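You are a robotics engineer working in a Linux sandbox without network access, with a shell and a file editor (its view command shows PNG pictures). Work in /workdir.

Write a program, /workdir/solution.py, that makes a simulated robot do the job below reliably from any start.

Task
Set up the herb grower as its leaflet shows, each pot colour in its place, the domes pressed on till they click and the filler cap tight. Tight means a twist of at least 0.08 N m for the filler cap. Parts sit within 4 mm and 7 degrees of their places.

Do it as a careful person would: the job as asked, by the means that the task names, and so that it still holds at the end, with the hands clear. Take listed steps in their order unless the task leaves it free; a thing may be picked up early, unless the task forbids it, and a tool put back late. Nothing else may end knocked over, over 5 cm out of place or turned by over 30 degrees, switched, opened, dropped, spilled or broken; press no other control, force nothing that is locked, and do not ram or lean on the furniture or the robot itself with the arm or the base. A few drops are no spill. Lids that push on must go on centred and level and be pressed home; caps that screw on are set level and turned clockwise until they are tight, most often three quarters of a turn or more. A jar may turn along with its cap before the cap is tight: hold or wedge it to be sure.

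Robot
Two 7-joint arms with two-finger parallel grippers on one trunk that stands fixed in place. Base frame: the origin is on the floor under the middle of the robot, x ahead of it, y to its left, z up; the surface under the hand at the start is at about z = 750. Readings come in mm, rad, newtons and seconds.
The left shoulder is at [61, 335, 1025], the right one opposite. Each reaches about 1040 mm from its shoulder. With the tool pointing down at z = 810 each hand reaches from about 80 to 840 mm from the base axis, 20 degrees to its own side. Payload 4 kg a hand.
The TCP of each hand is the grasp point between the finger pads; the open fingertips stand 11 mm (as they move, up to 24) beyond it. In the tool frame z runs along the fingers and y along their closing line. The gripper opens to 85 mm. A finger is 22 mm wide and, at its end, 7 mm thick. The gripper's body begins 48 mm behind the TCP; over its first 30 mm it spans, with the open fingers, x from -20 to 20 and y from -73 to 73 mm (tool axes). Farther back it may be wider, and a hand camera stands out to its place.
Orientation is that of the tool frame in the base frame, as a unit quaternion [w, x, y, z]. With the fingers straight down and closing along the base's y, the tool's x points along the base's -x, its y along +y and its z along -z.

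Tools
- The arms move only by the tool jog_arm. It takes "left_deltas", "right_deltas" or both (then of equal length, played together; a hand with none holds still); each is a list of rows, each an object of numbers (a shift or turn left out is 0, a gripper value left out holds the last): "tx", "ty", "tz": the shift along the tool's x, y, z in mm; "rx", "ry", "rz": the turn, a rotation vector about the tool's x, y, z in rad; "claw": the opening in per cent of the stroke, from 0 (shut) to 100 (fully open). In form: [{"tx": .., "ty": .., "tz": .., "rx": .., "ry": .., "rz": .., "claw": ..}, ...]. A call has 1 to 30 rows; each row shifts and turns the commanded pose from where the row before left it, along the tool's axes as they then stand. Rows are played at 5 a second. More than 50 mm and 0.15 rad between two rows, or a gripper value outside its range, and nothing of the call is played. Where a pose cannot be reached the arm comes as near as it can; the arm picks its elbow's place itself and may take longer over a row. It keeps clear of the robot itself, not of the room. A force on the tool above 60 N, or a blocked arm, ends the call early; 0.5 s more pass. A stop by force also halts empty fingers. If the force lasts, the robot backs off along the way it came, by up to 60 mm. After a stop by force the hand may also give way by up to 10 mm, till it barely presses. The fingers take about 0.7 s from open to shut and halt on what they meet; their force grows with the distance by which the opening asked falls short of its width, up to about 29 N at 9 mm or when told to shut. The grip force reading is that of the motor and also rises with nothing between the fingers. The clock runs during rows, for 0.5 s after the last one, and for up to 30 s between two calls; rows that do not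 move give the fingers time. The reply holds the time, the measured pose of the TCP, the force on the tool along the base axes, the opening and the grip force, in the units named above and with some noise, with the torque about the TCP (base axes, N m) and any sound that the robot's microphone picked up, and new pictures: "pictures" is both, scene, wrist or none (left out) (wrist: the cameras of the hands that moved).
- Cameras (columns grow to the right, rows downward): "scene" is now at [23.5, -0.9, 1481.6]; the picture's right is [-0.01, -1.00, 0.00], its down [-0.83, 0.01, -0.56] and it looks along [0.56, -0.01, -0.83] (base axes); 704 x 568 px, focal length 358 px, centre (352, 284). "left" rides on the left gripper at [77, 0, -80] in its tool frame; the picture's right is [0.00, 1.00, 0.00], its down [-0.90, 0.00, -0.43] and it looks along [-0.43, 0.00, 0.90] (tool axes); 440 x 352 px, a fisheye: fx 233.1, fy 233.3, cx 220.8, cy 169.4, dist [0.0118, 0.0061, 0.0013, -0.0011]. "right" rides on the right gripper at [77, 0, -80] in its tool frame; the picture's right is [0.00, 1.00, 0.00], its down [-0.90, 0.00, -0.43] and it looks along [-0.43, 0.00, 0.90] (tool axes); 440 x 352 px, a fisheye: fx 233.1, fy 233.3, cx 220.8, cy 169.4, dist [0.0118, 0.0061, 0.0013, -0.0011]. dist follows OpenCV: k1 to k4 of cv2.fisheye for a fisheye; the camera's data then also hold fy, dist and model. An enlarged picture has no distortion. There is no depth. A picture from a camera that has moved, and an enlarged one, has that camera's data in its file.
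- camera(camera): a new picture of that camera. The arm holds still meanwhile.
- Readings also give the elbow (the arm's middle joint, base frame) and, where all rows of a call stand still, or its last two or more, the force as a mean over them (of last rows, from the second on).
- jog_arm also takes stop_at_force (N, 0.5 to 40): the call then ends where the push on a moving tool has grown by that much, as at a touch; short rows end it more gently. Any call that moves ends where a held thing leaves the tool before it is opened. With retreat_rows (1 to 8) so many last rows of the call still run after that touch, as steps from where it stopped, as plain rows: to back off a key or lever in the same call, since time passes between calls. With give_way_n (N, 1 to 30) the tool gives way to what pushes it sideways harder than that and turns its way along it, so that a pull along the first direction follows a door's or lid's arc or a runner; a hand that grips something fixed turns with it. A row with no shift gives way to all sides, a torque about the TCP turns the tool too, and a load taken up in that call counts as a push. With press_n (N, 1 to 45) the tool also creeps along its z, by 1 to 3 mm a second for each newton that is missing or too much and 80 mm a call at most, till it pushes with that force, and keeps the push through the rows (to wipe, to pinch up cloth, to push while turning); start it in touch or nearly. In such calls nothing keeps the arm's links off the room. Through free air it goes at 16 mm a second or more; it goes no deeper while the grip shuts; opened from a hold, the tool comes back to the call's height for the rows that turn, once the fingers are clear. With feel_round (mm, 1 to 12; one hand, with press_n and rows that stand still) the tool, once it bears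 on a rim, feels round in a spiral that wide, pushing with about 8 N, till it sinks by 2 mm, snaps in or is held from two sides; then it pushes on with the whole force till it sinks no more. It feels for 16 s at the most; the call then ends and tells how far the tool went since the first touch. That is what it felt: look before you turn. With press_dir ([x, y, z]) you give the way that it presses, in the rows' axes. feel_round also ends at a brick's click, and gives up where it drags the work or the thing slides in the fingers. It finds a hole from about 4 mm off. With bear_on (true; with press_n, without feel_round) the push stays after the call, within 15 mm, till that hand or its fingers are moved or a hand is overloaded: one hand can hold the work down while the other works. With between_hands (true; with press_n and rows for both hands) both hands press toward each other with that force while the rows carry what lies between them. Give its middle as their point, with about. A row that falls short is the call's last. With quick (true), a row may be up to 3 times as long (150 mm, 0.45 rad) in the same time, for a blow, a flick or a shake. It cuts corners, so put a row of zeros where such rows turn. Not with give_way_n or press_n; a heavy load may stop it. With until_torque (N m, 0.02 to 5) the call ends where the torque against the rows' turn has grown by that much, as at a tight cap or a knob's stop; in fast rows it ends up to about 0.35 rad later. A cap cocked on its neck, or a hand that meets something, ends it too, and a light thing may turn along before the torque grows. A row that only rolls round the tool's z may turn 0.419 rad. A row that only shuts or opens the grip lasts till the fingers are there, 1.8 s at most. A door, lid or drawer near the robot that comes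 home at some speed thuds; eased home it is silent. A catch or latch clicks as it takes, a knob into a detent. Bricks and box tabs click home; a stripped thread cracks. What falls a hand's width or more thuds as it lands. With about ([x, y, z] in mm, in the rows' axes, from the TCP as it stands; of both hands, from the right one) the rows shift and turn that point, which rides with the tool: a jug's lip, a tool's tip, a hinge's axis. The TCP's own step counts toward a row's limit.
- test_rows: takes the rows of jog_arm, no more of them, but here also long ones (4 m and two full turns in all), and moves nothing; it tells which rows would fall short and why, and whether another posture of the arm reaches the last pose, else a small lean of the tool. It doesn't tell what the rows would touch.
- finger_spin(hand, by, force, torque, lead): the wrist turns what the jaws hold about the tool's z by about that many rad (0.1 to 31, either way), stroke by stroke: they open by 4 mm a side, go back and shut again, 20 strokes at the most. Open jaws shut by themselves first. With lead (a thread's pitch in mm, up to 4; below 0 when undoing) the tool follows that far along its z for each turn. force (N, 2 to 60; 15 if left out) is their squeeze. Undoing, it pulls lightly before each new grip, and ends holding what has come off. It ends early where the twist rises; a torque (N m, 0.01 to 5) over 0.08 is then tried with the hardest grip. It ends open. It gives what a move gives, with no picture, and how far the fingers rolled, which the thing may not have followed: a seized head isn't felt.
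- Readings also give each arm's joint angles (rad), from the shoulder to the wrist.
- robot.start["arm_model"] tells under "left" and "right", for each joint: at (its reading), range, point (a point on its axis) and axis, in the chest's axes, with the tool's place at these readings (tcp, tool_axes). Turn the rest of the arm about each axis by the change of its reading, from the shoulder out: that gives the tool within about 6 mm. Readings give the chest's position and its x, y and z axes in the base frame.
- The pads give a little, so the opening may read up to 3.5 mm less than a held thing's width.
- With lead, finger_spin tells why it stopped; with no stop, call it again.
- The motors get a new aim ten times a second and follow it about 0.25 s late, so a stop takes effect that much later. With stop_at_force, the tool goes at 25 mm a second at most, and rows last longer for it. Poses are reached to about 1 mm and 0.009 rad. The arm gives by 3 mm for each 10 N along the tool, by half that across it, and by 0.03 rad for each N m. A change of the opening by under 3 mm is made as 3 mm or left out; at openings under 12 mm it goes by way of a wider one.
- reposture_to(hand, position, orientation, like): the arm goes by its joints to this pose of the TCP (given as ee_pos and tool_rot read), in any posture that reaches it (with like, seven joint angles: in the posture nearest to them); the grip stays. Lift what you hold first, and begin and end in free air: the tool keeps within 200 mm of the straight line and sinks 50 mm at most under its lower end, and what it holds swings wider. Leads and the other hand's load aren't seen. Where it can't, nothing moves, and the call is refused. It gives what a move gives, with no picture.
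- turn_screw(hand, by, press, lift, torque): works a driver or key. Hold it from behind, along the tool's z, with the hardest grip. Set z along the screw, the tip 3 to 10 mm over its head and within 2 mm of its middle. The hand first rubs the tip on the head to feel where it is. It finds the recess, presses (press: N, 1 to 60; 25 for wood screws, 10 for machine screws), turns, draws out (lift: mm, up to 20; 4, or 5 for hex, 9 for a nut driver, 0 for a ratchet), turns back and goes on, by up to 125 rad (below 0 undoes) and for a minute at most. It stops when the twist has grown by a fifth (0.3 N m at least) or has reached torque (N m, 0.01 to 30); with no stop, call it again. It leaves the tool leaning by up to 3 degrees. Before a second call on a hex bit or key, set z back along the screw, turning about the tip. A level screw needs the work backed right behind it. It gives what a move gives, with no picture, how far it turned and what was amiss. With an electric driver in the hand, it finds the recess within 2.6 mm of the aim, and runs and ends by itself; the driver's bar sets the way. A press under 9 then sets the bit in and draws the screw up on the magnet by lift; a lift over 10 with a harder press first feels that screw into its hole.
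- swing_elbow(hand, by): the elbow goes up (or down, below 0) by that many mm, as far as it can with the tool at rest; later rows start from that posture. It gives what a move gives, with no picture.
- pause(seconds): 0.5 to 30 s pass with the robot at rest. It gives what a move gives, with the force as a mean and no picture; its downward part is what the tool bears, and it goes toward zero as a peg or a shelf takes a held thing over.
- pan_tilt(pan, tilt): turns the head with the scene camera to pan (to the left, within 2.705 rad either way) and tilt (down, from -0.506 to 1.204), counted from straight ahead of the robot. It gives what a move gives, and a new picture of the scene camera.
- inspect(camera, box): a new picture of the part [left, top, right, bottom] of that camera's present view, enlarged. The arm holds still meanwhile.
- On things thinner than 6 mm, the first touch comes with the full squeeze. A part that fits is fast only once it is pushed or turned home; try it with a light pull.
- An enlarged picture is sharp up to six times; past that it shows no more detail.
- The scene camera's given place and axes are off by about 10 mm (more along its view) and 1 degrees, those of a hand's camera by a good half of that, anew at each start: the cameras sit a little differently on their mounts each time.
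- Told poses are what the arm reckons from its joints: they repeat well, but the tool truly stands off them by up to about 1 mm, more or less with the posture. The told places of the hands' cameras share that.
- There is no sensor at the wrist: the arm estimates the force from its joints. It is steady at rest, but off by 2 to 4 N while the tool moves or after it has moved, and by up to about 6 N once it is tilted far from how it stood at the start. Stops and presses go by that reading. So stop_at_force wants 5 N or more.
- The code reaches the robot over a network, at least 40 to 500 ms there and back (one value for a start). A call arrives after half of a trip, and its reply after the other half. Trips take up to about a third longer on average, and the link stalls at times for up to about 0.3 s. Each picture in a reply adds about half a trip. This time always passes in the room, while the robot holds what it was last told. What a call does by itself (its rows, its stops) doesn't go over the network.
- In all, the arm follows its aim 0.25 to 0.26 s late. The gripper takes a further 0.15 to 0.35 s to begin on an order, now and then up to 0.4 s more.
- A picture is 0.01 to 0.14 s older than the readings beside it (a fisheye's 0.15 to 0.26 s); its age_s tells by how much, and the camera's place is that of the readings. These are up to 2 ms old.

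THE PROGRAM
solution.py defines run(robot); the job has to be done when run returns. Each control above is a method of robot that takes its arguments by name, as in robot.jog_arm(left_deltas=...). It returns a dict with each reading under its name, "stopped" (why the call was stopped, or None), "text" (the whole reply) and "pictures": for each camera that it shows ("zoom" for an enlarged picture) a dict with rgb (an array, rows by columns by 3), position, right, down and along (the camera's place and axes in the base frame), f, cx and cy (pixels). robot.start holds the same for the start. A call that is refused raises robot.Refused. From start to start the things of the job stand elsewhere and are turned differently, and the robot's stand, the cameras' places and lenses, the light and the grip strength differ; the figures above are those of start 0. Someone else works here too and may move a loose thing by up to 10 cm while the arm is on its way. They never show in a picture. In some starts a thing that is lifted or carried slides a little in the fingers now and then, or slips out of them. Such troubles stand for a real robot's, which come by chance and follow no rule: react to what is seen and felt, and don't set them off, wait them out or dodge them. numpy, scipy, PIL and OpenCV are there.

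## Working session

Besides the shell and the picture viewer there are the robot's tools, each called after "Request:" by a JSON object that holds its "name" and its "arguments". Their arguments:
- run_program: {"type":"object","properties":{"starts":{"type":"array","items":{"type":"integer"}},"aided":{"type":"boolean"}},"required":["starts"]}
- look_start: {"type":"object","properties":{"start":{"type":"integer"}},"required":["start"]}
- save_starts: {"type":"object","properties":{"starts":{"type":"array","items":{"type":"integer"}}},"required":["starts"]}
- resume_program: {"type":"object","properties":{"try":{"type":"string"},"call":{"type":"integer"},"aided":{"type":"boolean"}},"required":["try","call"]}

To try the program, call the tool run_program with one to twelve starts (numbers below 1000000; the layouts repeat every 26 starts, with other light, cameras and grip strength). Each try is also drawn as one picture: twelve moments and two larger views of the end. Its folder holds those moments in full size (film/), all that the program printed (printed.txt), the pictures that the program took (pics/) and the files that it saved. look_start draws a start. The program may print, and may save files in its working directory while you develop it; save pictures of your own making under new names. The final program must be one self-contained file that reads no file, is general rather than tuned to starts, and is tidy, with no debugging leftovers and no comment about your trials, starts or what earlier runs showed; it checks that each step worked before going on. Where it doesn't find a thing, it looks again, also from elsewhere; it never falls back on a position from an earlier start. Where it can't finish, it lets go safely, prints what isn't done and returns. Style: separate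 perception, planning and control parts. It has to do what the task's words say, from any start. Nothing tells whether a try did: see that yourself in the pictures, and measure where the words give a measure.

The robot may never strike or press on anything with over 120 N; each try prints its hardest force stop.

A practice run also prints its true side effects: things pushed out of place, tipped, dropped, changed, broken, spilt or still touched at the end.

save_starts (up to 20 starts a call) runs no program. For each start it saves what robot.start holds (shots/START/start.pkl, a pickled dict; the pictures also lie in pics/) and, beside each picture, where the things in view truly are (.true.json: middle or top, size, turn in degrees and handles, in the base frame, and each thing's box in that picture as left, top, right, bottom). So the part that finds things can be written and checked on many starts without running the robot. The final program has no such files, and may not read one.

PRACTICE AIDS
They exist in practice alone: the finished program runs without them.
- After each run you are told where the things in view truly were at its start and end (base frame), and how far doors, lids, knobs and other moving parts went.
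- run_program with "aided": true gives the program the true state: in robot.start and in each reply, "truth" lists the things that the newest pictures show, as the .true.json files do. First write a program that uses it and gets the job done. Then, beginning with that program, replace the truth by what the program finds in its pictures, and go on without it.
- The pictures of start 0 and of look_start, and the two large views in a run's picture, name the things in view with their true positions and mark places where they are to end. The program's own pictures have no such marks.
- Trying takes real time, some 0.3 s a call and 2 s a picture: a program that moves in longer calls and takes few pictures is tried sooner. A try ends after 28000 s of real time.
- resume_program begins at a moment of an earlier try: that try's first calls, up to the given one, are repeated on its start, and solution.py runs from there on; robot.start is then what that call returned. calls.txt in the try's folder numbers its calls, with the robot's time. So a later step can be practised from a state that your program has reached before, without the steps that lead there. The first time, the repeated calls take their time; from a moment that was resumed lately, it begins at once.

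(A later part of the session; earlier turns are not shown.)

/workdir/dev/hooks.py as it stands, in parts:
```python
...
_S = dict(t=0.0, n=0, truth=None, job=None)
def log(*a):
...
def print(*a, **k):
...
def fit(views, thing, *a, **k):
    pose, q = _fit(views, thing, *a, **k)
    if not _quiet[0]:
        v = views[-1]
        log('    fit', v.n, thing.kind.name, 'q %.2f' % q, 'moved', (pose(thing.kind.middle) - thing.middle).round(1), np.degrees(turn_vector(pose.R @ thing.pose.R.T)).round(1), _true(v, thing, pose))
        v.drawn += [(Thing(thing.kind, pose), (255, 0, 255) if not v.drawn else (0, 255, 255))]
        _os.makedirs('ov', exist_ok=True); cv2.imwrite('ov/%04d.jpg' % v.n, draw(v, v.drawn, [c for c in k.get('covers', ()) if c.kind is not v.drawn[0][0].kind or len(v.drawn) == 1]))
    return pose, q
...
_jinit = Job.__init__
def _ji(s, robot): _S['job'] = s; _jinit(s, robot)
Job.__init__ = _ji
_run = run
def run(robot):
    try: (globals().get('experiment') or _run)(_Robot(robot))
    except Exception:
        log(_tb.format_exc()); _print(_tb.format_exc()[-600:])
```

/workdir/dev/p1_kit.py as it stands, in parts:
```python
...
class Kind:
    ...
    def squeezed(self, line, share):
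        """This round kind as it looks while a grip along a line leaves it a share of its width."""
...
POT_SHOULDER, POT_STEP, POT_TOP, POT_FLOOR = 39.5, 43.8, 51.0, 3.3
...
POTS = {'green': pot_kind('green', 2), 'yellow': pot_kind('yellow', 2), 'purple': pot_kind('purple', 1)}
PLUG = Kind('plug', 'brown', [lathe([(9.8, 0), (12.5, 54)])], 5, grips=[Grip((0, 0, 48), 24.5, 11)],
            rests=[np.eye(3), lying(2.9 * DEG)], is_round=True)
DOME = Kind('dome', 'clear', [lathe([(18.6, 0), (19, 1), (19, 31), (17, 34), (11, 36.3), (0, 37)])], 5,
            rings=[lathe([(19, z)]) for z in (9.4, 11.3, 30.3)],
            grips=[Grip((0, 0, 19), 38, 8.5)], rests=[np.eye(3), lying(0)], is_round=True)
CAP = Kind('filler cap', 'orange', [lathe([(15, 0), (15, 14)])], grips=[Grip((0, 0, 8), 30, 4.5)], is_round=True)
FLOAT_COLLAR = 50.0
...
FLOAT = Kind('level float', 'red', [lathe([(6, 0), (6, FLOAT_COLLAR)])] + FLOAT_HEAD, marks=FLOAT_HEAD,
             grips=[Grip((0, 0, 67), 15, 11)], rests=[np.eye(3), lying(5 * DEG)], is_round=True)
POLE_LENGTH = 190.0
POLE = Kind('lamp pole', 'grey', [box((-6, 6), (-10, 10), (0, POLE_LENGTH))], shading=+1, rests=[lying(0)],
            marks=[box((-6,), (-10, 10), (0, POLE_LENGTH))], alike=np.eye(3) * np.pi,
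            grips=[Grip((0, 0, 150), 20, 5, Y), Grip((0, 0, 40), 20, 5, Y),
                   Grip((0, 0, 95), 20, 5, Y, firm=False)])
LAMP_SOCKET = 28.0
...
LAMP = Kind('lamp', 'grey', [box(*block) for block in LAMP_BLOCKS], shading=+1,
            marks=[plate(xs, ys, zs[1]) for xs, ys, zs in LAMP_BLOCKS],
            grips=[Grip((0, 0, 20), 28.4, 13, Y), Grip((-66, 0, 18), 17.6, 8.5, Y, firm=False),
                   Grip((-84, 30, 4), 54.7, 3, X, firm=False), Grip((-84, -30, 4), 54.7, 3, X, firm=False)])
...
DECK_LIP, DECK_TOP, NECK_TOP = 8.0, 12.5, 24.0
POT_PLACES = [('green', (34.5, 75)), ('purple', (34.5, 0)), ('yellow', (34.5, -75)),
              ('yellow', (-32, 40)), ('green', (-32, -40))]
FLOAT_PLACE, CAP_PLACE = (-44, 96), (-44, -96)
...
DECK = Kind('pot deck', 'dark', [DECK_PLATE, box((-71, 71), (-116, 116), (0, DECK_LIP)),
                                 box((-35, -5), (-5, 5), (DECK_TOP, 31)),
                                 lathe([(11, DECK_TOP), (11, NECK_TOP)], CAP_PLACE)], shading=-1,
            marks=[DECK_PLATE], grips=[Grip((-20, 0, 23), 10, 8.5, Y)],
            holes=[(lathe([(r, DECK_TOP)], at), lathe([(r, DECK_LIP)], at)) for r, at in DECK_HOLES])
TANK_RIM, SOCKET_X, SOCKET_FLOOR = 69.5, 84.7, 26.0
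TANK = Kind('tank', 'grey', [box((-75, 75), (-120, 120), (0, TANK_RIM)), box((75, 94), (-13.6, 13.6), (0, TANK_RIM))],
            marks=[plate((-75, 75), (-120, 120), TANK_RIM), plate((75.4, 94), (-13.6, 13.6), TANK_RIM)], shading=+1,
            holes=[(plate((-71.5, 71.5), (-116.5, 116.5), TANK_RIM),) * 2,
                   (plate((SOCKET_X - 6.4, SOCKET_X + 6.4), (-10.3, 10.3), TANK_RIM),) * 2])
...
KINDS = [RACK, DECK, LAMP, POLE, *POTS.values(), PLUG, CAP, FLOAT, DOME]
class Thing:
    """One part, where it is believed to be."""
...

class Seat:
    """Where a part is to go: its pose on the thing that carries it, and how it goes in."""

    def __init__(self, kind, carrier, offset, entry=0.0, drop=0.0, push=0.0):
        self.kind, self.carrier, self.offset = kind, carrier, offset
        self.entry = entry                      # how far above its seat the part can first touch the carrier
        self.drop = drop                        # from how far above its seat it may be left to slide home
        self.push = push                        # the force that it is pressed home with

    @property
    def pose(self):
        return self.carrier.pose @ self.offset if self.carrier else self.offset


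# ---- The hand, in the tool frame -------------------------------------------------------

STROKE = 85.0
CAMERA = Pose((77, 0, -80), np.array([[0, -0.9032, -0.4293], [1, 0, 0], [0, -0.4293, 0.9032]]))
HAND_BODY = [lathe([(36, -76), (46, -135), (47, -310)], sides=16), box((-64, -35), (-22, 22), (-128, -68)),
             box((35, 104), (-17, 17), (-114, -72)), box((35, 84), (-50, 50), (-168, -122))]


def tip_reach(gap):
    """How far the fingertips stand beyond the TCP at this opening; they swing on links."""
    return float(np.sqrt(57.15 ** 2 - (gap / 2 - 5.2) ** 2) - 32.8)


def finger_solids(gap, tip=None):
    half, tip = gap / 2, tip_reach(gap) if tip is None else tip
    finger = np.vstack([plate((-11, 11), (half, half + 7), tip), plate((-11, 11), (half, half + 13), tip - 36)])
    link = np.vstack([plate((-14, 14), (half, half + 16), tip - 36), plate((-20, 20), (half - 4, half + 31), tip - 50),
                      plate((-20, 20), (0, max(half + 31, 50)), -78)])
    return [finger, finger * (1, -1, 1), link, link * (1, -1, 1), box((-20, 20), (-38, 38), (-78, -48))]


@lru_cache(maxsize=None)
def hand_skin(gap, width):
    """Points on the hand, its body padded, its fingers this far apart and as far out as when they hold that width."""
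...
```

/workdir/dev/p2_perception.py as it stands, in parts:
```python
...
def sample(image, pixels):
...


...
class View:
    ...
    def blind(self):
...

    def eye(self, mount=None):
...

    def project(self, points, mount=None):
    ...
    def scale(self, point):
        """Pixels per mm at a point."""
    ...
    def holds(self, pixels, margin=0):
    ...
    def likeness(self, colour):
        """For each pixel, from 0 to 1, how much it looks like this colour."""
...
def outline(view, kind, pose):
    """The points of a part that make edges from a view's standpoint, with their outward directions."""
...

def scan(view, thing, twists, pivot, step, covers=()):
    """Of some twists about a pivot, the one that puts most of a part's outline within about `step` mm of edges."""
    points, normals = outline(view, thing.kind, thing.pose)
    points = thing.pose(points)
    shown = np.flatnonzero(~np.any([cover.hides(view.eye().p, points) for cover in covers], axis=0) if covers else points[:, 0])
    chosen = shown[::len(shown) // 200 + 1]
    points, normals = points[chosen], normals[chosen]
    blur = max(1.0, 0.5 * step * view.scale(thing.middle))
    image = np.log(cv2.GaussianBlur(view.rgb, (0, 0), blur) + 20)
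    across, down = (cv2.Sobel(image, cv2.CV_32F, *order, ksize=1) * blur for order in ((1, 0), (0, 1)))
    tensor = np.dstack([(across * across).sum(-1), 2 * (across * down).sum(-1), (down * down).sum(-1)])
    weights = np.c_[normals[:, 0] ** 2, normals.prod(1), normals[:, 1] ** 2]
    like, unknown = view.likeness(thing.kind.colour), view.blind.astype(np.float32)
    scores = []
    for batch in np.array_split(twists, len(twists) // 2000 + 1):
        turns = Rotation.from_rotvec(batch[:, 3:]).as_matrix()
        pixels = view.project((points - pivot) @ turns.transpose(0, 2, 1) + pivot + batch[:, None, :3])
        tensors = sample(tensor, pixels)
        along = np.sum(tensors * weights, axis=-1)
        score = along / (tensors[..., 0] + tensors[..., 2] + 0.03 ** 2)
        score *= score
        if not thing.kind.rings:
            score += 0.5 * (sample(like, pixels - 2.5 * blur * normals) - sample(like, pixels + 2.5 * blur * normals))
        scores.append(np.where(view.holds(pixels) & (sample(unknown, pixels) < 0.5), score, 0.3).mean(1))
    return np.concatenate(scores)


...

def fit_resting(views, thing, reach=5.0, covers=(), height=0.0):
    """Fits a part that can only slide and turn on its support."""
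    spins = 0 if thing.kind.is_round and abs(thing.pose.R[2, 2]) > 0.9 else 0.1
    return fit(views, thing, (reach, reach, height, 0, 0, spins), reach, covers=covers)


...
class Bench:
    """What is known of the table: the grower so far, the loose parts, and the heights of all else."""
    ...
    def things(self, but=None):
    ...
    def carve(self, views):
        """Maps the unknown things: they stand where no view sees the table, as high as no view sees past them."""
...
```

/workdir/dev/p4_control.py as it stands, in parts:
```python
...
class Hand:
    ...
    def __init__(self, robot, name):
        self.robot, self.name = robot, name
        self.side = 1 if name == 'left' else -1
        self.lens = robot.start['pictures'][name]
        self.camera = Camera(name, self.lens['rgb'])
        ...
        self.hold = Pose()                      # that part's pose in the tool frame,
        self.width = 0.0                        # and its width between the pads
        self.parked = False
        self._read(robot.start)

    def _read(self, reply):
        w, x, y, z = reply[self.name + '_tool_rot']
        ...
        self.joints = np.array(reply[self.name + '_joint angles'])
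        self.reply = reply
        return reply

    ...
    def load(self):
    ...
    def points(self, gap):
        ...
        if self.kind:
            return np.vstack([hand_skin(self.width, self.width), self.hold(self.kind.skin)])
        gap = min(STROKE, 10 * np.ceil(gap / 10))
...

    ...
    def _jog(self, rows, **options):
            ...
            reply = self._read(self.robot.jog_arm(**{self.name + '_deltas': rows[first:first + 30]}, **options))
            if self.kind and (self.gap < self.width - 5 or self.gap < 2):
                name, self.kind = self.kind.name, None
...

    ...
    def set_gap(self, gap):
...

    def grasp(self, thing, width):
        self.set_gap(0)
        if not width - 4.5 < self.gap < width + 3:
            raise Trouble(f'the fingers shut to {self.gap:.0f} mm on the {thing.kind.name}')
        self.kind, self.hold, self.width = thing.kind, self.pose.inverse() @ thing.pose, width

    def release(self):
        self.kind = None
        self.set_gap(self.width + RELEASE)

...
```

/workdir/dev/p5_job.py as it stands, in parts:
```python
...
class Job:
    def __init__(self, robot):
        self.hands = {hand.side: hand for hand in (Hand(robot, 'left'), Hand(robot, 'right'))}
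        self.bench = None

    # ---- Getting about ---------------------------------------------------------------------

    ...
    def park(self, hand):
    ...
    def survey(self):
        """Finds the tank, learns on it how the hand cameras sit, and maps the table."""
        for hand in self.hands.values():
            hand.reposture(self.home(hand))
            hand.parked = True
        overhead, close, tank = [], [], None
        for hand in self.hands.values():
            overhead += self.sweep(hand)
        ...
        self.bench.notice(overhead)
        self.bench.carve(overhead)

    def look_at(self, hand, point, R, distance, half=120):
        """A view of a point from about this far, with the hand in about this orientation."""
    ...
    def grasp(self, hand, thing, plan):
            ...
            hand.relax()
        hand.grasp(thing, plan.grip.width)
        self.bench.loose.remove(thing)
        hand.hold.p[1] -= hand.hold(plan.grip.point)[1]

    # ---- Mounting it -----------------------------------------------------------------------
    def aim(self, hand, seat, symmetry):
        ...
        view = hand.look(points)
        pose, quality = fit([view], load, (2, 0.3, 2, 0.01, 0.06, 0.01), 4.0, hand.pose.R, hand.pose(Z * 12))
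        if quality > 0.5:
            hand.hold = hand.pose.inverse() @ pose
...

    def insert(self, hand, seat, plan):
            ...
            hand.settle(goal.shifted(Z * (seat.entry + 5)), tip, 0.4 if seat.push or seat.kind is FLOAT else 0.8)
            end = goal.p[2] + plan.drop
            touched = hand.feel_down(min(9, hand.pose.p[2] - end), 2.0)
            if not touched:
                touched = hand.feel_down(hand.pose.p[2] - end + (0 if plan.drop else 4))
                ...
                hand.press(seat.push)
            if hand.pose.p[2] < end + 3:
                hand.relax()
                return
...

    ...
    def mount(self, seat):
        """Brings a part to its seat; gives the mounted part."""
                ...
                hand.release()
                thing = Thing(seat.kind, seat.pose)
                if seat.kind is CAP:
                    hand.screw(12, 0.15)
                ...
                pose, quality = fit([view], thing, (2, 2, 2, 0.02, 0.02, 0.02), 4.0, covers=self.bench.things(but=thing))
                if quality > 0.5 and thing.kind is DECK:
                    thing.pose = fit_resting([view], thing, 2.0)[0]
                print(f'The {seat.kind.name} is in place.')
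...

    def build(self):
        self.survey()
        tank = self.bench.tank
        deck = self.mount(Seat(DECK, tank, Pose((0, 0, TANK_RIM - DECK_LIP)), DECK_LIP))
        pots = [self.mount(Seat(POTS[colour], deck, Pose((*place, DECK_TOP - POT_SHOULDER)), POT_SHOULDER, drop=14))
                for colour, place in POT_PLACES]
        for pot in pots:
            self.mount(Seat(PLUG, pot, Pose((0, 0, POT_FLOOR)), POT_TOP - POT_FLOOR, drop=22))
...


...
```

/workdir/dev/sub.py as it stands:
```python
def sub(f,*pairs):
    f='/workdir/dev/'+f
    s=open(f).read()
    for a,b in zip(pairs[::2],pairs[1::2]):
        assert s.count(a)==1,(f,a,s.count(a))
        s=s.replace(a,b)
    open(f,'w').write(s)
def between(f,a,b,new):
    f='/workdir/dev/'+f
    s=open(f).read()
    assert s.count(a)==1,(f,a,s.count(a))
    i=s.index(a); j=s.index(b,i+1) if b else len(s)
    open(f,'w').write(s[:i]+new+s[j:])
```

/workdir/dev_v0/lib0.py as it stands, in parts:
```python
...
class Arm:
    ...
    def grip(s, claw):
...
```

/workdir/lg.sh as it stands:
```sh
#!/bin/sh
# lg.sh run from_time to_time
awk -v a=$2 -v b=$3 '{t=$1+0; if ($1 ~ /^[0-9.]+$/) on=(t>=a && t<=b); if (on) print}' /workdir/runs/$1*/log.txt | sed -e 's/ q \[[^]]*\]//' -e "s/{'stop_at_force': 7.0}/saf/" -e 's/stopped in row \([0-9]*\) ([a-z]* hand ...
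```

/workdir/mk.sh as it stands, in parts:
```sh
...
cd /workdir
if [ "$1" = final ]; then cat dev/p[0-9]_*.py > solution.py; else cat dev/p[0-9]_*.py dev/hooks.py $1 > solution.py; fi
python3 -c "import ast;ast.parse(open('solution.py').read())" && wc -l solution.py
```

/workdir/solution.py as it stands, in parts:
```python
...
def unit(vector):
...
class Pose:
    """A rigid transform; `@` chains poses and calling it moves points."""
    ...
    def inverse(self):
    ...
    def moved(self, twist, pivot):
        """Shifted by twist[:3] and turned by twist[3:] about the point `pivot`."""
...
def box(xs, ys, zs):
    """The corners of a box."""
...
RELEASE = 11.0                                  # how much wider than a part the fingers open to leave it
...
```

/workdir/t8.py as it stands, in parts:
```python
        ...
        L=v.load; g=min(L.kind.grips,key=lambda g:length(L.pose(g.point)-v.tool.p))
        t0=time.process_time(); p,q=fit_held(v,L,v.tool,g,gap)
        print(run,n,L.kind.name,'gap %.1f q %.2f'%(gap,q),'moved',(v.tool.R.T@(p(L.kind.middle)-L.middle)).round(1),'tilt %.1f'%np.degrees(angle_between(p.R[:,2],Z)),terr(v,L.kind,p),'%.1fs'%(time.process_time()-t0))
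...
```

```bash
cd /workdir && python3 - <<'EOF'
import sys; sys.path.insert(0,'dev')
from sub import *
between('p1_kit.py',"class Seat:","# ---- The hand, in the tool frame",'''class Seat:
    """Where a part is to go: its pose on the part in another seat, and how it goes in."""

    def __init__(self, kind, base, offset, entry=0.0, drop=0.0, push=0.0):
        self.kind, self.base, self.offset = kind, base, offset
        self.entry = entry                      # how far above its seat the part can first touch something
        self.drop = drop                        # from how far above its seat it may be left to slide home
        self.push = push                        # the force that it is pressed home with
        self.part = None                        # the part in it, once that is mounted

    @property
    def carrier(self):
        return self.base and self.base.part

    @property
    def pose(self):
        return self.carrier.pose @ self.offset if self.base else self.offset


def leaflet():
    """The seats of the grower in the order of the leaflet's steps; the first is the tank's."""
    tank = Seat(TANK, None, Pose())
    deck = Seat(DECK, tank, Pose((0, 0, TANK_RIM - DECK_LIP)), DECK_LIP)
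    pots = [Seat(POTS[colour], deck, Pose((*place, DECK_TOP - POT_SHOULDER)), POT_SHOULDER, drop=14)
            for colour, place in POT_PLACES]
    plugs = [Seat(PLUG, pot, Pose((0, 0, POT_FLOOR)), POT_TOP - POT_FLOOR, drop=22) for pot in pots]
    domes = [Seat(DOME, pot, Pose((0, 0, POT_STEP)), 16, push=28) for pot in pots]
    cap = Seat(CAP, deck, Pose((*CAP_PLACE, DECK_TOP + 4)), NECK_TOP - DECK_TOP - 4, push=6)
    level = Seat(FLOAT, deck, Pose((*FLOAT_PLACE, DECK_TOP - FLOAT_COLLAR)), FLOAT_COLLAR, drop=14)
    pole = Seat(POLE, tank, Pose((SOCKET_X, 0, SOCKET_FLOOR)), TANK_RIM - SOCKET_FLOOR, push=15)
    lamp = Seat(LAMP, pole, Pose((0, 0, POLE_LENGTH - LAMP_SOCKET)), LAMP_SOCKET - 2, push=15)
    return [tank, deck, *pots, *plugs, *domes, cap, level, pole, lamp]


''')
between('p2_perception.py',"def scan(","def fit_resting(",'''def scan(view, thing, twists, pivot, step):
    """For each twist about a pivot, how much of a part's outline it puts within about `step` mm of edges."""
    points, normals = outline(view, thing.kind, thing.pose)
    points, normals = (rows[::len(points) // 200 + 1] for rows in (thing.pose(points), normals))
    blur = max(1.0, 0.5 * step * view.scale(thing.middle))
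    image = np.log(cv2.GaussianBlur(view.rgb, (0, 0), blur) + 20)
    across, down = (cv2.Sobel(image, cv2.CV_32F, *order, ksize=1) * blur for order in ((1, 0), (0, 1)))
    tensor = np.dstack([(across * across).sum(-1), 2 * (across * down).sum(-1), (down * down).sum(-1)])
    weights = np.c_[normals[:, 0] ** 2, normals.prod(1), normals[:, 1] ** 2]
    like, unknown = view.likeness(thing.kind.colour), view.blind.astype(np.float32)
    scores = []
    for batch in np.array_split(twists, len(twists) // 2000 + 1):
        turns = Rotation.from_rotvec(batch[:, 3:]).as_matrix()
        pixels = view.project((points - pivot) @ turns.transpose(0, 2, 1) + pivot + batch[:, None, :3])
        tensors = sample(tensor, pixels)
        score = (np.sum(tensors * weights, axis=-1) / (tensors[..., 0] + tensors[..., 2] + 0.03 ** 2)) ** 2
        if not thing.kind.rings:
            score += 0.5 * (sample(like, pixels - 2.5 * blur * normals) - sample(like, pixels + 2.5 * blur * normals))
        scores.append(np.where(view.holds(pixels) & (sample(unknown, pixels) < 0.5), score, 0.3).mean(1))
    return np.concatenate(scores)


def fit_held(view, load, grip, axes, gap, slid=False):
    """The pose of a part between the fingers, and how well it fits.

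    The axes are those at the time of the grasp: level across the fingers, along their closing line, and up.
    A part can be off along the first; one that has slid also along the last and about the second.
    """
    pivot, kind = load.pose(grip.point), load.kind
    if kind.is_round:
        kind = kind.squeezed(load.pose.R.T @ axes[:, 1], min(1, (gap + 0.8) / grip.width))
    thing = Thing(kind, load.pose)
    lever = np.linalg.norm(kind.points - grip.point, axis=1).max()
    for step, counts in ((1.2, (7, 8, 10)), (0.5, (4, 4, 4))) if slid else ((0.5, (8, 0, 0)),):
        steps = box(*(np.arange(-count, count + 1) * step for count in counts))
        twists = np.c_[steps[:, :2] @ axes[:, [0, 2]].T, np.outer(steps[:, 2] / lever, axes[:, 1])]
        scores = scan(view, thing, twists, pivot, step) - 0.006 * np.linalg.norm(steps, axis=1)
        thing.pose = thing.pose.moved(twists[scores.argmax()], pivot)
    sigma = (1, 0.3, 1, 0.005, 0.02, 0.005) if slid else (1, 0.3, 0.08, 0.003, 0.003, 0.005)
    return fit([view], thing, sigma, 1.0, axes, pivot)


''')
sub('p4_control.py',
"""        self.width = 0.0                        # and its width between the pads
""","""        self.grip = None                        # where it has hold of it,
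        self.axes = np.eye(3)                   # and which ways were level and up as it took it
        self.sounds = set()
""",
"        self.reply = reply\n","        self.sounds.add(reply.get('heard'))\n        self.reply = reply\n",
"hand_skin(self.width, self.width)","hand_skin(self.grip.width, self.grip.width)",
"self.gap < self.width - 5 or","self.gap < self.grip.width - 6 or",
"""    def grasp(self, thing, width):
        self.set_gap(0)
        if not width - 4.5 < self.gap < width + 3:
""","""    def grasp(self, thing, grip):
        self.set_gap(0)
        if not grip.width - 5.5 < self.gap < grip.width + 3:
""",
"""        self.kind, self.hold, self.width = thing.kind, self.pose.inverse() @ thing.pose, width
""","""        self.kind, self.grip, self.hold = thing.kind, grip, self.pose.inverse() @ thing.pose
        self.hold.p[1] -= self.hold(grip.point)[1]
        up = unit(self.pose.R[2] * (1, 0, 1))
        self.axes = np.c_[np.cross(Y, up), Y, up]
""",
"self.set_gap(self.width + RELEASE)","self.set_gap(self.grip.width + RELEASE)")
sub('p5_job.py',
"""        self.bench = None
""","""        self.bench = None
        self.seats = leaflet()
""",
"""        hand.grasp(thing, plan.grip.width)
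        self.bench.loose.remove(thing)
        hand.hold.p[1] -= hand.hold(plan.grip.point)[1]
""","""        hand.grasp(thing, plan.grip)
        self.bench.loose.remove(thing)
""",
"""        pose, quality = fit([view], load, (2, 0.3, 2, 0.01, 0.06, 0.01), 4.0, hand.pose.R, hand.pose(Z * 12))
""","""        pose, quality = fit_held(view, load, hand.grip, hand.pose.R @ hand.axes, hand.gap)
""",
"""            end = goal.p[2] + plan.drop
""","""            end = goal.p[2] + plan.drop
            hand.sounds.clear()
""",
"""            if hand.pose.p[2] < end + 3:
""","""            if 'snap' in hand.sounds or hand.pose.p[2] < end + 3:
""",
"""        self.bench.carve(overhead)
""","""        self.bench.carve(overhead)
        self.seats[0].part = tank
""",
"""                thing = Thing(seat.kind, seat.pose)
""","""                thing = seat.part = Thing(seat.kind, seat.pose)
""",
"""                if quality > 0.5 and thing.kind is DECK:
""","""                if quality > 0.5 and thing.kind in (DECK, *POTS.values()):
""",
"fit_resting([view], thing, 2.0)[0]","fit_resting([view], thing, 2.0, self.bench.things(but=thing))[0]")
between('p5_job.py',"    def build(self):","        for hand in self.hands.values():\n            self.park(hand)\n\n\ndef run",'''    def build(self):
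        if not self.bench:
            self.survey()
        for seat in self.seats:
            if not seat.part:
                self.mount(seat)
''')
sub('hooks.py',"""def _ji(s, robot): _S['job'] = s; _jinit(s, robot)
""","""_KN = {k.name: k for k in KINDS + [TANK]}
def _ji(s, robot):
    _S['job'] = s; _jinit(s, robot)
    if globals().get('_STATE'):
        import base64, zlib
        d = _pickle.loads(zlib.decompress(base64.b64decode(_STATE)))
        T = lambda L: [Thing(_KN[n], Pose(p, R), q) for n, p, R, q in L]
        built = T(d['built']); s.bench = Bench(built[0]); s.bench.built = built; s.bench.loose = T(d['loose']); s.bench.clutter = d['clutter']
        for seat, t in zip(s.seats, built): seat.part = t
        for h in s.hands.values(): h.camera.mount, h.camera.wood, h.parked = d['cams'][h.name]
        _S['n'] = d['n']
_mount = Job.mount
def _m(s, seat):
    ser = lambda T: [(t.kind.name, t.pose.p, t.pose.R, t.score) for t in T]
    _os.makedirs('states', exist_ok=True); import zlib
    with open('states/%04d.z' % _S['n'], 'wb') as f:
        f.write(zlib.compress(_pickle.dumps(dict(n=_S['n'], built=ser(s.bench.built), loose=ser(s.bench.loose), clutter=s.bench.clutter, cams={h.name: (h.camera.mount, h.camera.wood, h.parked) for h in s.hands.values()}))))
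    log('== state', _S['n'], 'before', seat.kind.name, s.seats.index(seat))
    return _mount(s, seat)
Job.mount = _m
""",
"""        v.drawn += [(Thing(thing.kind, pose),""","""        v.drawn += [(Thing(thing.kind, pose),""")
EOF
cat > res.sh <<'EOF'
#!/bin/sh
# res.sh run n [extra.py]: build solution.py that resumes from the saved state n of that run
cd /workdir; ./mk.sh $3; python3 -c "
import base64,glob
print('_STATE=%r'%base64.b64encode(open(glob.glob('runs/$1*/states/%04d.z'%$2)[0],'rb').read()))" >> solution.py
EOF
chmod +x res.sh
sed -i 's/p,q=fit_held(v,L,v.tool,g,gap)/y=v.tool.R[:,1]; u=unit(Z-y*y[2]); p,q=fit_held(v,L,g,np.c_[np.cross(y,u),y,u],gap)/' t8.py
python3 t8.py '*' 010_start0 010_start2 | cut -c5-; head -c 600 runs/010_start0/calls.txt; tail -3 runs/010_start0/calls.txt | cut -c1-200; ./mk.sh
```

```text
start0 59 pot deck gap 10.0 q 0.66 moved [ 1.   0.4 -0.1] tilt 0.1 err [-1.3 -1.2 -0.2] tilt 0 0.0s
start0 78 green pot gap 40.4 q 0.83 moved [-0.3  0.5 -0. ] tilt 0.3 err [-0.6 -1.3  0.4] tilt 0 0.0s
start0 99 purple pot gap 40.0 q 0.65 moved [0.3 0.2 0. ] tilt 0.2 err [-0.9 -1.   0.3] tilt 0 0.0s
start0 118 yellow pot gap 40.4 q 1.00 moved [1.  0.3 0.6] tilt 0.3 err [-1. -1.  0.] tilt 0 0.0s
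start0 138 yellow pot gap 40.0 q 0.86 moved [-0.3  0.6 -0. ] tilt 0.1 err [-1.6 -1.2  0.1] tilt 0 0.0s
start0 158 green pot gap 40.4 q 0.76 moved [1.  0.7 0.6] tilt 0.3 err [-1.5 -1.2  0.7] tilt 0 0.0s
start0 180 plug gap 24.4 q 0.88 moved [-0.9 -0.9 -0.1] tilt 0.1 err [-1.6 -1.4 -1.2] tilt 1 0.1s
start0 199 plug gap 24.4 q 0.95 moved [-0.3  0.  -0. ] tilt 0.1 err [-1.2 -1.1 -0.8] tilt 0 0.1s
start0 219 plug gap 24.4 q 0.90 moved [-1.4  0.  -0. ] tilt 0.3 err [-1.3 -1.8 -1.2] tilt 1 0.1s
start0 238 plug gap 24.4 q 0.83 moved [-0.5 -0.3  0. ] tilt 0.0 err [-0.7 -1.2 -0.8] tilt 0 0.1s
start0 258 plug gap 24.4 q 0.94 moved [-1.2  0.1 -0. ] tilt 0.1 err [-1.4 -2.1 -1. ] tilt 0 0.0s
start0 279 dome gap 34.4 q 0.93 moved [-0.2 -0.2  0.1] tilt 0.4 err [-0.8 -0.7  0.1] tilt 0 0.0s
start0 286 dome gap 37.2 q 0.66 moved [-0.5 -0.3  0.3] tilt 0.2 err [-1.3  6.  -3.8] tilt 2 0.0s
start0 310 dome gap 35.2 q 0.99 moved [ 2.6 -0.6 -0. ] tilt 0.3 err [-1.5 -0.2 -1. ] tilt 0 0.0s
start0 320 dome gap 37.6 q 0.97 moved [3.7 0.  0.2] tilt 0.3 err [-1.7 -1.  -1.5] tilt 1 0.0s
start0 327 dome gap 37.6 q 0.56 moved [ 0.7  0.3 -0.1] tilt 0.1 err [-6.  -3.7  0.4] tilt 2 0.0s
start2 59 pot deck gap 9.9 q 0.73 moved [-0.1 -0.1 -0.2] tilt 0.3 err [-0.3 -0.8 -0.4] tilt 0 0.1s
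start2 78 green pot gap 40.3 q 0.87 moved [-0.1 -0.2  0. ] tilt 0.3 err [-0.1 -0.2 -0.3] tilt 0 0.1s
start2 97 purple pot gap 39.7 q 0.98 moved [-0.9 -0.4 -0.1] tilt 0.1 err [ 0.   0.1 -0.1] tilt 0 0.1s
start2 118 yellow pot gap 40.0 q 0.79 moved [ 0.  -0.6  0. ] tilt 0.2 err [-0.3 -1.   0.4] tilt 0 0.0s
start2 139 yellow pot gap 40.0 q 0.94 moved [-0.3 -0.1  0. ] tilt 0.4 err [-0.4  0.3 -0.3] tilt 1 0.1s
start2 158 green pot gap 40.0 q 0.80 moved [0.2 0.4 0.2] tilt 0.2 err [-0.1 -0.6 -0.4] tilt 1 0.0s
start2 179 plug gap 24.0 q 0.82 moved [ 0.3 -0.4  0. ] tilt 0.2 err [-0.6 -0.  -0.2] tilt 0 0.1s
start2 199 plug gap 24.3 q 0.85 moved [-1.2  0.4 -0. ] tilt 0.2 err [-1.1 -0.8 -1. ] tilt 1 0.1s
start2 218 plug gap 24.3 q 0.68 moved [ 0.3 -0.2  0. ] tilt 0.3 err [-0.1  0.2 -0.9] tilt 1 0.1s
start2 237 plug gap 25.0 q 0.79 moved [0.1 0.  0.1] tilt 0.4 err [-0.4  0.2 -0.4] tilt 1 0.1s
start2 256 plug gap 24.3 q 0.82 moved [-0.3 -0.4  0. ] tilt 0.1 err [-0.6 -0.2 -0.6] tilt 0 0.1s
start2 275 dome gap 34.9 q 0.98 moved [ 2.2 -0.1  0. ] tilt 0.2 err [-0.  -0.6  0. ] tilt 0 0.1s
start2 283 dome gap 37.8 q 0.85 moved [-1.1 -0.3 -0. ] tilt 0.8 err [-0.4 -0.   1.4] tilt 4 0.0s
start2 306 dome gap 34.6 q 1.00 moved [ 2.7 -0.2  0. ] tilt 0.2  0.0s
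start2 316 dome gap 37.1 q 0.76 moved [-0.3 -0.   0. ] tilt 0.3  0.1s
start2 323 dome gap 37.1 q 0.69 moved [ 2.5  0.1 -0.6] tilt 1.5  0.0s
1 7.2 s reposture_to
2 14.3 s reposture_to
3 14.6 s test_rows
4 16.9 s jog_arm
5 17.1 s inspect
6 17.6 s test_rows
7 21.2 s jog_arm
8 21.5 s inspect
9 21.9 s test_rows
10 24.5 s jog_arm
11 24.8 s inspect
12 25.2 s test_rows
13 27.8 s jog_arm
14 28.1 s inspect
15 29.7 s test_rows
16 33.1 s jog_arm
17 33.4 s inspect
18 33.8 s test_rows
19 37.3 s jog_arm
20 37.5 s inspect
21 38.0 s test_rows
22 41.4 s jog_arm
23 41.7 s inspect
24 42.2 s test_rows
25 46.4 s jog_arm
26 46.7 s test_rows
27 48.9 s jog_arm
28 49.2 s inspect
29 49.7 s test_rows
30 53.4 s jog_arm
31 53.7 s inspect
32 54.2 s test_rows
33329 581.0 s jog_arm
330 582.5 s jog_arm
331 599.9 s jog_arm
1761 solution.py
```

Request:
{"name": "run_program", "arguments": {"starts": [0,2,3,4], "aided": true}}

```text
start 0: the program ran to its end; ended at 915 s after 474 calls; force stops 0; side effects: hg gauge is still touched; picture: runs/011_start0/film.png
truly, at the start (base frame, mm): pot deck middle [414.0, 255.0, 765.0], turned -14.0 degrees; green net pot middle [599.0, 135.0, 776.0], turned -18.0 degrees; seedling plug middle [547.0, -246.0, 777.0], turned 148.0 degrees; purple net pot middle [682.0, 129.0, 776.0], turned -7.0 degrees; seedling plug middle [403.0, -474.0, 777.0], turned -170.0 degrees; yellow net pot middle [854.0, 265.0, 776.0], turned -109.0 degrees; seedling plug middle [592.0, -415.0, 777.0], turned 96.0 degrees; yellow net pot middle [585.0, 465.0, 776.0], turned -14.0 degrees; seedling plug middle [449.0, -86.0, 777.0], turned 153.0 degrees; green net pot middle [869.0, 354.0, 776.0], turned 63.0 degrees; seedling plug middle [378.0,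 -119.0, 777.0], turned 121.0 degrees; level float middle [822.0, -299.0, 790.0], turned 27.0 degrees; lamp pole middle [582.0, 403.0, 756.0], turned -88.0 degrees; grow lamp middle [642.0, -292.0, 766.0], turned -90.0 degrees; grow dome middle [715.0, -57.0, 768.0], turned -101.0 degrees; grow dome middle [437.0, -24.0, 768.0], turned -133.0 degrees
truly, at the end (base frame, mm): pot deck middle [567.0, -44.0, 831.0], turned -82.0 degrees; green net pot middle [580.0, 23.0, 783.0], turned -19.0 degrees; seedling plug middle [595.0, -46.0, 803.0], turned 167.0 degrees; purple net pot middle [591.0, -48.0, 800.0], turned -16.0 degrees; seedling plug middle [542.0, -82.0, 845.0], turned -105.0 degrees; yellow net pot middle [601.0, -119.0, 821.0], turned -164.0 degrees; seedling plug middle [531.0, -7.0, 822.0], turned 143.0 degrees; yellow net pot middle [526.0, -10.0, 819.0], turned -68.0 degrees; seedling plug middle [585.0, 27.0, 785.0], turned 149.0 degrees; green net pot middle [538.0, -86.0, 842.0], turned -16.0 degrees; seedling plug middle [605.0, -116.0, 824.0], turned 116.0 degrees; level float middle [528.0, 63.0, 848.0], turned 120.0 degrees; lamp pole middle [582.0, 403.0, 756.0], turned -88.0 degrees; grow lamp middle [642.0, -292.0, 766.0], turned -90.0 degrees; grow dome middle [600.0, 38.0, 810.0], turned -75.0 degrees; grow dome middle [606.0, -37.0, 830.0], turned -109.0 degrees
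386 Trouble: the fingers touched something on the way down to the plug.
915 Trouble: the level float does not go in.
t('experiment') or _run)(_Robot(robot))
         ~~~~~~~~~~~~~~~~~~~~~~~~~~~~~~~~~~~~~^^^^^^^^^^^^^^^
  File "solution.py", line 1630, in run
    Job(robot).build()
    ~~~~~~~~~~~~~~~~^^
  File "solution.py", line 1624, in build
    self.mount(seat)
    ~~~~~~~~~~^^^^^^
  File "solution.py", line 1754, in _m
    return _mount(s, seat)
  File "solution.py", line 1599, in mount
    self.insert(hand, seat, plan)
    ~~~~~~~~~~~^^^^^^^^^^^^^^^^^^
  File "solution.py", line 1577, in insert
    raise Trouble(f'the {seat.kind.name} does not go in')
<run_path>.Trouble: the level float does not go in

start 2: the program ran to its end; ended at 754 s after 449 calls; force stops 0; side effects: hg gauge is still touched; picture: runs/011_start2/film.png
truly, at the start (base frame, mm): pot deck middle [410.0, 188.0, 765.0], turned -94.0 degrees; green net pot middle [882.0, 347.0, 776.0], turned -122.0 degrees; seedling plug middle [395.0, -414.0, 777.0], turned 109.0 degrees; purple net pot middle [543.0, 178.0, 776.0], turned 162.0 degrees; seedling plug middle [659.0, -457.0, 777.0], turned -155.0 degrees; yellow net pot middle [725.0, -115.0, 776.0], turned 160.0 degrees; seedling plug middle [862.0, -359.0, 777.0], turned -136.0 degrees; yellow net pot middle [682.0, 185.0, 776.0], turned -46.0 degrees; seedling plug middle [350.0, -500.0, 777.0], turned -35.0 degrees; green net pot middle [757.0, 316.0, 776.0], turned 119.0 degrees; seedling plug middle [699.0, -206.0, 777.0], turned -94.0 degrees; level float middle [581.0, -397.0, 790.0], turned -45.0 degrees; lamp pole middle [505.0, 374.0, 756.0], turned -106.0 degrees; grow lamp middle [690.0,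 -331.0, 766.0], turned -92.0 degrees; grow dome middle [375.0, -61.0, 768.0], turned -67.0 degrees; grow dome middle [358.0, -194.0, 768.0], turned 180.0 degrees
truly, at the end (base frame, mm): pot deck middle [557.0, -96.0, 827.0], turned -90.0 degrees; green net pot middle [525.0, -136.0, 810.0], turned 165.0 degrees; seedling plug middle [589.0, -171.0, 815.0], turned 139.0 degrees; purple net pot middle [592.0, -95.0, 810.0], turned 163.0 degrees; seedling plug middle [593.0, -94.0, 815.0], turned -122.0 degrees; yellow net pot middle [591.0, -171.0, 810.0], turned 136.0 degrees; seedling plug middle [523.0, -56.0, 815.0], turned -94.0 degrees; yellow net pot middle [524.0, -56.0, 810.0], turned -74.0 degrees; seedling plug middle [525.0, -135.0, 815.0], turned 25.0 degrees; green net pot middle [591.0, -21.0, 810.0], turned 86.0 degrees; seedling plug middle [591.0, -22.0, 815.0], turned -82.0 degrees; level float middle [522.0, 8.0, 865.0], turned 17.0 degrees; lamp pole middle [505.0, 374.0, 756.0], turned -106.0 degrees; grow lamp middle [690.0, -331.0, 766.0], turned -92.0 degrees; grow dome middle [591.0, -21.0, 847.0], turned -82.0 degrees; grow dome middle [591.0, -171.0, 847.0], turned 166.0 degrees
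754 Trouble: the level float does not go in.
t('experiment') or _run)(_Robot(robot))
         ~~~~~~~~~~~~~~~~~~~~~~~~~~~~~~~~~~~~~^^^^^^^^^^^^^^^
  File "solution.py", line 1630, in run
    Job(robot).build()
    ~~~~~~~~~~~~~~~~^^
  File "solution.py", line 1624, in build
    self.mount(seat)
    ~~~~~~~~~~^^^^^^
  File "solution.py", line 1754, in _m
    return _mount(s, seat)
  File "solution.py", line 1599, in mount
    self.insert(hand, seat, plan)
    ~~~~~~~~~~~^^^^^^^^^^^^^^^^^^
  File "solution.py", line 1577, in insert
    raise Trouble(f'the {seat.kind.name} does not go in')
<run_path>.Trouble: the level float does not go in

start 3: the program ran to its end; ended at 299 s after 174 calls; force stops 0; side effects: hg pot4 is still touched; picture: runs/011_start3/film.png
truly, at the start (base frame, mm): pot deck middle [411.0, 230.0, 765.0], turned -163.0 degrees; green net pot middle [672.0, 195.0, 776.0], turned 30.0 degrees; seedling plug middle [431.0, -94.0, 777.0], turned -137.0 degrees; purple net pot middle [856.0, 189.0, 776.0], turned -1.0 degrees; seedling plug middle [563.0, -535.0, 777.0], turned 68.0 degrees; yellow net pot middle [728.0, 113.0, 776.0], turned -8.0 degrees; seedling plug middle [414.0, -294.0, 777.0], turned -72.0 degrees; yellow net pot middle [701.0, 423.0, 776.0], turned -79.0 degrees; seedling plug middle [359.0, -138.0, 777.0], turned 89.0 degrees; green net pot middle [849.0, 305.0, 776.0], turned -123.0 degrees; seedling plug middle [783.0, -479.0, 777.0], turned -80.0 degrees; level float middle [567.0, -301.0, 790.0], turned -76.0 degrees; lamp pole middle [500.0, 455.0, 756.0], turned -71.0 degrees; grow lamp middle [697.0, -337.0, 766.0], turned -89.0 degrees; grow dome middle [723.0, -27.0, 768.0], turned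 148.0 degrees; grow dome middle [407.0, -349.0, 768.0], turned -98.0 degrees
truly, at the end (base frame, mm): pot deck middle [565.0, -37.0, 827.0], turned -90.0 degrees; green net pot middle [601.0, 38.0, 810.0], turned 15.0 degrees; seedling plug middle [431.0, -94.0, 777.0], turned -137.0 degrees; purple net pot middle [601.0, -37.0, 810.0], turned 15.0 degrees; seedling plug middle [563.0, -535.0, 777.0], turned 68.0 degrees; yellow net pot middle [600.0, -112.0, 810.0], turned -41.0 degrees; seedling plug middle [414.0, -294.0, 777.0], turned -72.0 degrees; yellow net pot middle [534.0, 3.0, 810.0], turned -125.0 degrees; seedling plug middle [359.0, -138.0, 777.0], turned 89.0 degrees; green net pot middle [534.0, -72.0, 847.0], turned 169.0 degrees; seedling plug middle [783.0, -479.0, 777.0], turned -80.0 degrees; level float middle [567.0, -301.0, 790.0], turned -76.0 degrees; lamp pole middle [500.0, 455.0, 756.0], turned -71.0 degrees; grow lamp middle [697.0, -337.0, 766.0], turned -89.0 degrees; grow dome middle [723.0, -27.0, 768.0], turned 148.0 degrees; grow dome middle [407.0, -349.0, 768.0], turned -98.0 degrees
299 Trouble: the green pot does not go in.
get('experiment') or _run)(_Robot(robot))
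         ~~~~~~~~~~~~~~~~~~~~~~~~~~~~~~~~~~~~~^^^^^^^^^^^^^^^
  File "solution.py", line 1630, in run
    Job(robot).build()
    ~~~~~~~~~~~~~~~~^^
  File "solution.py", line 1624, in build
    self.mount(seat)
    ~~~~~~~~~~^^^^^^
  File "solution.py", line 1754, in _m
    return _mount(s, seat)
  File "solution.py", line 1599, in mount
    self.insert(hand, seat, plan)
    ~~~~~~~~~~~^^^^^^^^^^^^^^^^^^
  File "solution.py", line 1577, in insert
    raise Trouble(f'the {seat.kind.name} does not go in')
<run_path>.Trouble: the green pot does not go in

start 4: the program ran to its end; ended at 355 s after 199 calls; force stops 0; side effects: hg plug2 is still touched; picture: runs/011_start4/film.png
truly, at the start (base frame, mm): pot deck middle [456.0, 227.0, 765.0], turned 163.0 degrees; green net pot middle [565.0, 435.0, 776.0], turned -87.0 degrees; seedling plug middle [831.0, -477.0, 777.0], turned -72.0 degrees; purple net pot middle [881.0, 241.0, 776.0], turned -69.0 degrees; seedling plug middle [416.0, -532.0, 777.0], turned 174.0 degrees; yellow net pot middle [708.0, -130.0, 776.0], turned 154.0 degrees; seedling plug middle [426.0, -47.0, 777.0], turned 11.0 degrees; yellow net pot middle [722.0, 316.0, 776.0], turned 72.0 degrees; seedling plug middle [364.0, -254.0, 777.0], turned 63.0 degrees; green net pot middle [717.0, 138.0, 776.0], turned 11.0 degrees; seedling plug middle [437.0, -168.0, 777.0], turned -136.0 degrees; level float middle [464.0, -613.0, 790.0], turned -39.0 degrees; lamp pole middle [565.0, 362.0, 756.0], turned -89.0 degrees; grow lamp middle [694.0, -355.0, 766.0], turned -90.0 degrees; grow dome middle [645.0, -547.0, 768.0], turned -72.0 degrees; grow dome middle [572.0, -363.0, 768.0], turned 164.0 degrees
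truly, at the end (base frame, mm): pot deck middle [565.0, -91.0, 827.0], turned -90.0 degrees; green net pot middle [533.0, -131.0, 810.0], turned -148.0 degrees; seedling plug middle [831.0, -477.0, 777.0], turned -72.0 degrees; purple net pot middle [600.0, -91.0, 810.0], turned -83.0 degrees; seedling plug middle [416.0, -532.0, 777.0], turned 174.0 degrees; yellow net pot middle [601.0, -165.0, 810.0], turned 123.0 degrees; seedling plug middle [595.0, -25.0, 855.0], turned -12.0 degrees; yellow net pot middle [533.0, -51.0, 810.0], turned 26.0 degrees; seedling plug middle [364.0, -254.0, 777.0], turned 63.0 degrees; green net pot middle [598.0, -17.0, 810.0], turned -31.0 degrees; seedling plug middle [437.0, -168.0, 777.0], turned -136.0 degrees; level float middle [464.0, -613.0, 790.0], turned -39.0 degrees; lamp pole middle [565.0, 362.0, 756.0], turned -89.0 degrees; grow lamp middle [694.0, -355.0, 766.0], turned -90.0 degrees; grow dome middle [645.0, -547.0, 768.0], turned -72.0 degrees; grow dome middle [572.0, -363.0, 768.0], turned 164.0 degrees
355 Trouble: the plug does not go in.
ls().get('experiment') or _run)(_Robot(robot))
         ~~~~~~~~~~~~~~~~~~~~~~~~~~~~~~~~~~~~~^^^^^^^^^^^^^^^
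  File "solution.py", line 1630, in run
    Job(robot).build()
    ~~~~~~~~~~~~~~~~^^
  File "solution.py", line 1624, in build
    self.mount(seat)
    ~~~~~~~~~~^^^^^^
  File "solution.py", line 1754, in _m
    return _mount(s, seat)
  File "solution.py", line 1599, in mount
    self.insert(hand, seat, plan)
    ~~~~~~~~~~~^^^^^^^^^^^^^^^^^^
  File "solution.py", line 1577, in insert
    raise Trouble(f'the {seat.kind.name} does not go in')
<run_path>.Trouble: the plug does not go in
```

```bash
cd /workdir && sed -i "s/log(_tb.format_exc()); _print(_tb.format_exc()\[-600:\])/log(_tb.format_exc()); _print(_tb.format_exc()[-90:])/" dev/hooks.py && echo START3 && ./lg.sh 011_start3 238 299 190 | grep -v "File\|~~\|self\.\|return\|raise" && echo START4 && ./lg.sh 011_start4 282 355 190 | grep -v "File\|~~\|self\.\|return\|raise"
```

```text
START3
 253.0 #160 l 5 {'press_n': 10, 'feel_round': 4} [534.6 -77.4 878.1] yaw -89 tilt 30 F [3.3, 0.3, 6.8] g 39.5 {'went': [0.9, -3.1, -2.6]} 
 254.8 #162 l 6 [530.5 -43.4 905. ] yaw -89 tilt 30 F [0.5, -1.3, 2.0] g 39.5 
 254.8 fit 163 green pot q 0.96 moved [-0.1 0.2 0. ] [0. 0. 0.1] true-err [-0.1 -7.5 -3.1] tilt 21 yaw 168.0
 254.8 fit 163 pot deck q 0.50 moved [-1.2 2. -0. ] [ 0. 0. -0.] true-err [-1. 1.5 -0.3] tilt 0 yaw -90.0
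 256.4 #164 l 4 [533.6 -72.8 888.4] yaw -90 tilt 30 F [0.5, 0.2, -0.8] g 39.5 
 258.0 #165 l 5 saf [534.4 -73. 879.8] yaw -90 tilt 30 F [0.1, -0.6, 2.3] g 39.5 
 259.2 #166 l 8 saf [534.2 -73.8 879.4] yaw -90 tilt 30 F [-0.8, -1.1, 2.5] g 39.5 TOUCH4 
 276.1 #167 l 5 {'press_n': 10, 'feel_round': 4} [537.6 -81.9 873.6] yaw -89 tilt 29 F [1.5, -1.5, 2.7] g 39.5 {'went': [3.2, -8.3, -5.8]} S5 (left hand): it sank and bears again, or is held
 277.9 #169 l 6 [533.1 -42.5 909. ] yaw -90 tilt 30 F [0.6, 0.8, 3.3] g 39.5 
 277.9 fit 170 green pot q 0.67 moved [0.2 0.5 0. ] [0. 0. 0.] true-err [ 0.1 -10.2 -6.1] tilt 32 yaw 169.0
 277.9 fit 170 pot deck q 0.50 moved [0.2 2.4 0. ] [ 0. 0. -0.] true-err [-0.6 0.8 -0.3] tilt 0 yaw -90.0
 279.4 #171 l 4 [533.5 -72.9 889.1] yaw -90 tilt 30 F [0.2, 1.0, 2.3] g 39.5 
 281.0 #172 l 5 saf [534. -73.4 879.8] yaw -90 tilt 30 F [-0.8, 1.3, 0.9] g 39.5 
 282.2 #173 l 8 saf [534.1 -74.2 878.2] yaw -90 tilt 30 F [-0.1, 0.4, 2.8] g 39.5 TOUCH4 
START4
 282.8 #175 r 3 [424.2 -37.4 863.4] yaw 60 tilt 0 F [-0.2, -0.9, 0.4] g 50.4 
 284.0 #176 r 3 [423.5 -36. 838.1] yaw 60 tilt 0 F [-0.2, 1.6, -1.1] g 50.4 
 285.9 #177 r 7 saf [423.8 -35.8 810.5] yaw 60 tilt 0 F [-0.5, 1.6, 1.3] g 50.4 
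 287.3 #178 r 1 [423.8 -36.3 811.3] yaw 60 tilt 0 F [1.0, 0.4, 0.6] g 24.4 
 290.4 #180 r 12 [598.8 -13.4 920.6] yaw 45 tilt 0 F [0.0, 0.9, -0.8] g 24.4 
 290.4 fit 181 plug q 0.40 moved [-0.2 -0.4 0. ] [-0. -0. 0.] true-err [ 5.2 5.7 -0.7] tilt 1 yaw -5.0
 290.4 fit 181 green pot q 0.43 moved [ 0.5 1. -0. ] [-0. 0. -0.] true-err [-0.3 0.2 -0.3] tilt 0 yaw -63.0
 291.9 #182 r 3 [599.5 -14.8 901.3] yaw 45 tilt 0 F [0.2, 1.5, -0.1] g 24.4 
 293.5 #183 r 5 saf [599.3 -14.4 892.4] yaw 45 tilt 0 F [1.2, 0.7, 0.2] g 24.4 
 295.0 #184 r 8 saf [599.7 -14.3 888.6] yaw 45 tilt 0 F [0.8, -0.4, -0.9] g 24.4 TOUCH4 
 312.1 #185 r 5 {'press_n': 10, 'feel_round': 4} [604.1 -13.1 886.4] yaw 44 tilt 1 F [-1.5, 4.0, 7.7] g 23.9 {'went': [4.2, 1.4, -2.3]} 
 313.6 #187 r 4 [598.9 -17.2 915.9] yaw 45 tilt -0 F [-0.4, -0.5, 0.4] g 23.9 
 313.6 fit 188 plug q 0.39 moved [ 0.2 0.2 -0. ] [ 0. -0. 0.] true-err [ 8.8 8.3 -2.4] tilt 7 yaw -10.0
 313.6 fit 188 green pot q 0.39 moved [-0.7 -1. 0. ] [ 0. -0. 0.] true-err [ 0.5 0.2 -0.3] tilt 0 yaw -57.0
 315.1 #189 r 3 [599.6 -14.5 901.1] yaw 46 tilt 0 F [0.5, 0.0, -0.2] g 23.9 
 316.6 #190 r 5 saf [599.6 -14.2 894.2] yaw 46 tilt 0 F [0.7, 1.0, 2.9] g 23.9 
 317.9 #191 r 9 saf [600.1 -13.8 893.8] yaw 46 tilt 0 F [0.0, 1.9, 0.2] g 23.9 TOUCH3 
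 331.5 #192 r 5 {'press_n': 10, 'feel_round': 4} [598.3 -13.3 885.5] yaw 46 tilt -1 F [1.4, 1.1, -0.6] g 23.9 {'went': [-1.7, 0.4, -8.0]} S5 (right hand): it sank and bears again, or is held
 333.0 #194 r 4 [599.1 -14.8 922. ] yaw 45 tilt -0 F [-0.2, -0.4, -0.4] g 23.9 
 333.0 fit 195 plug q 0.47 moved [-0. -0.2 0. ] [-0. -0. 0.] true-err [ 6.3 6. -3.3] tilt 3 yaw -10.0
 333.0 fit 195 green pot q 0.40 moved [-0.7 -1.3 -0. ] [ 0. -0. 0.] true-err [ 0.5 -0.1 -0.3] tilt 0 yaw -54.0
 334.5 #196 r 3 [599.3 -15.4 901.4] yaw 45 tilt 0 F [0.6, 0.0, -1.4] g 23.9 
 336.2 #197 r 5 saf [599.5 -15. 892.4] yaw 45 tilt 0 F [0.2, 1.7, 0.2] g 23.9 
 337.7 #198 r 8 saf [599.7 -14.6 885.3] yaw 45 tilt 0 F [-1.5, 0.4, 0.1] g 23.9 TOUCH5 
 354.9 #199 r 5 {'press_n': 10, 'feel_round': 4} [602.2 -18.5 884. ] yaw 44 tilt 1 F [-1.4, 5.7, 7.7] g 23.9 {'went': [2.5, -4.1, -1.2]} 
 354.9 >> Trouble: the plug does not go in.
 354.9 Traceback (most recent call last):
 try: (globals().get('experiment') or _run)(_Robot(robot))
 Job(robot).build()
<run_path>.Trouble: the plug does not go in
```

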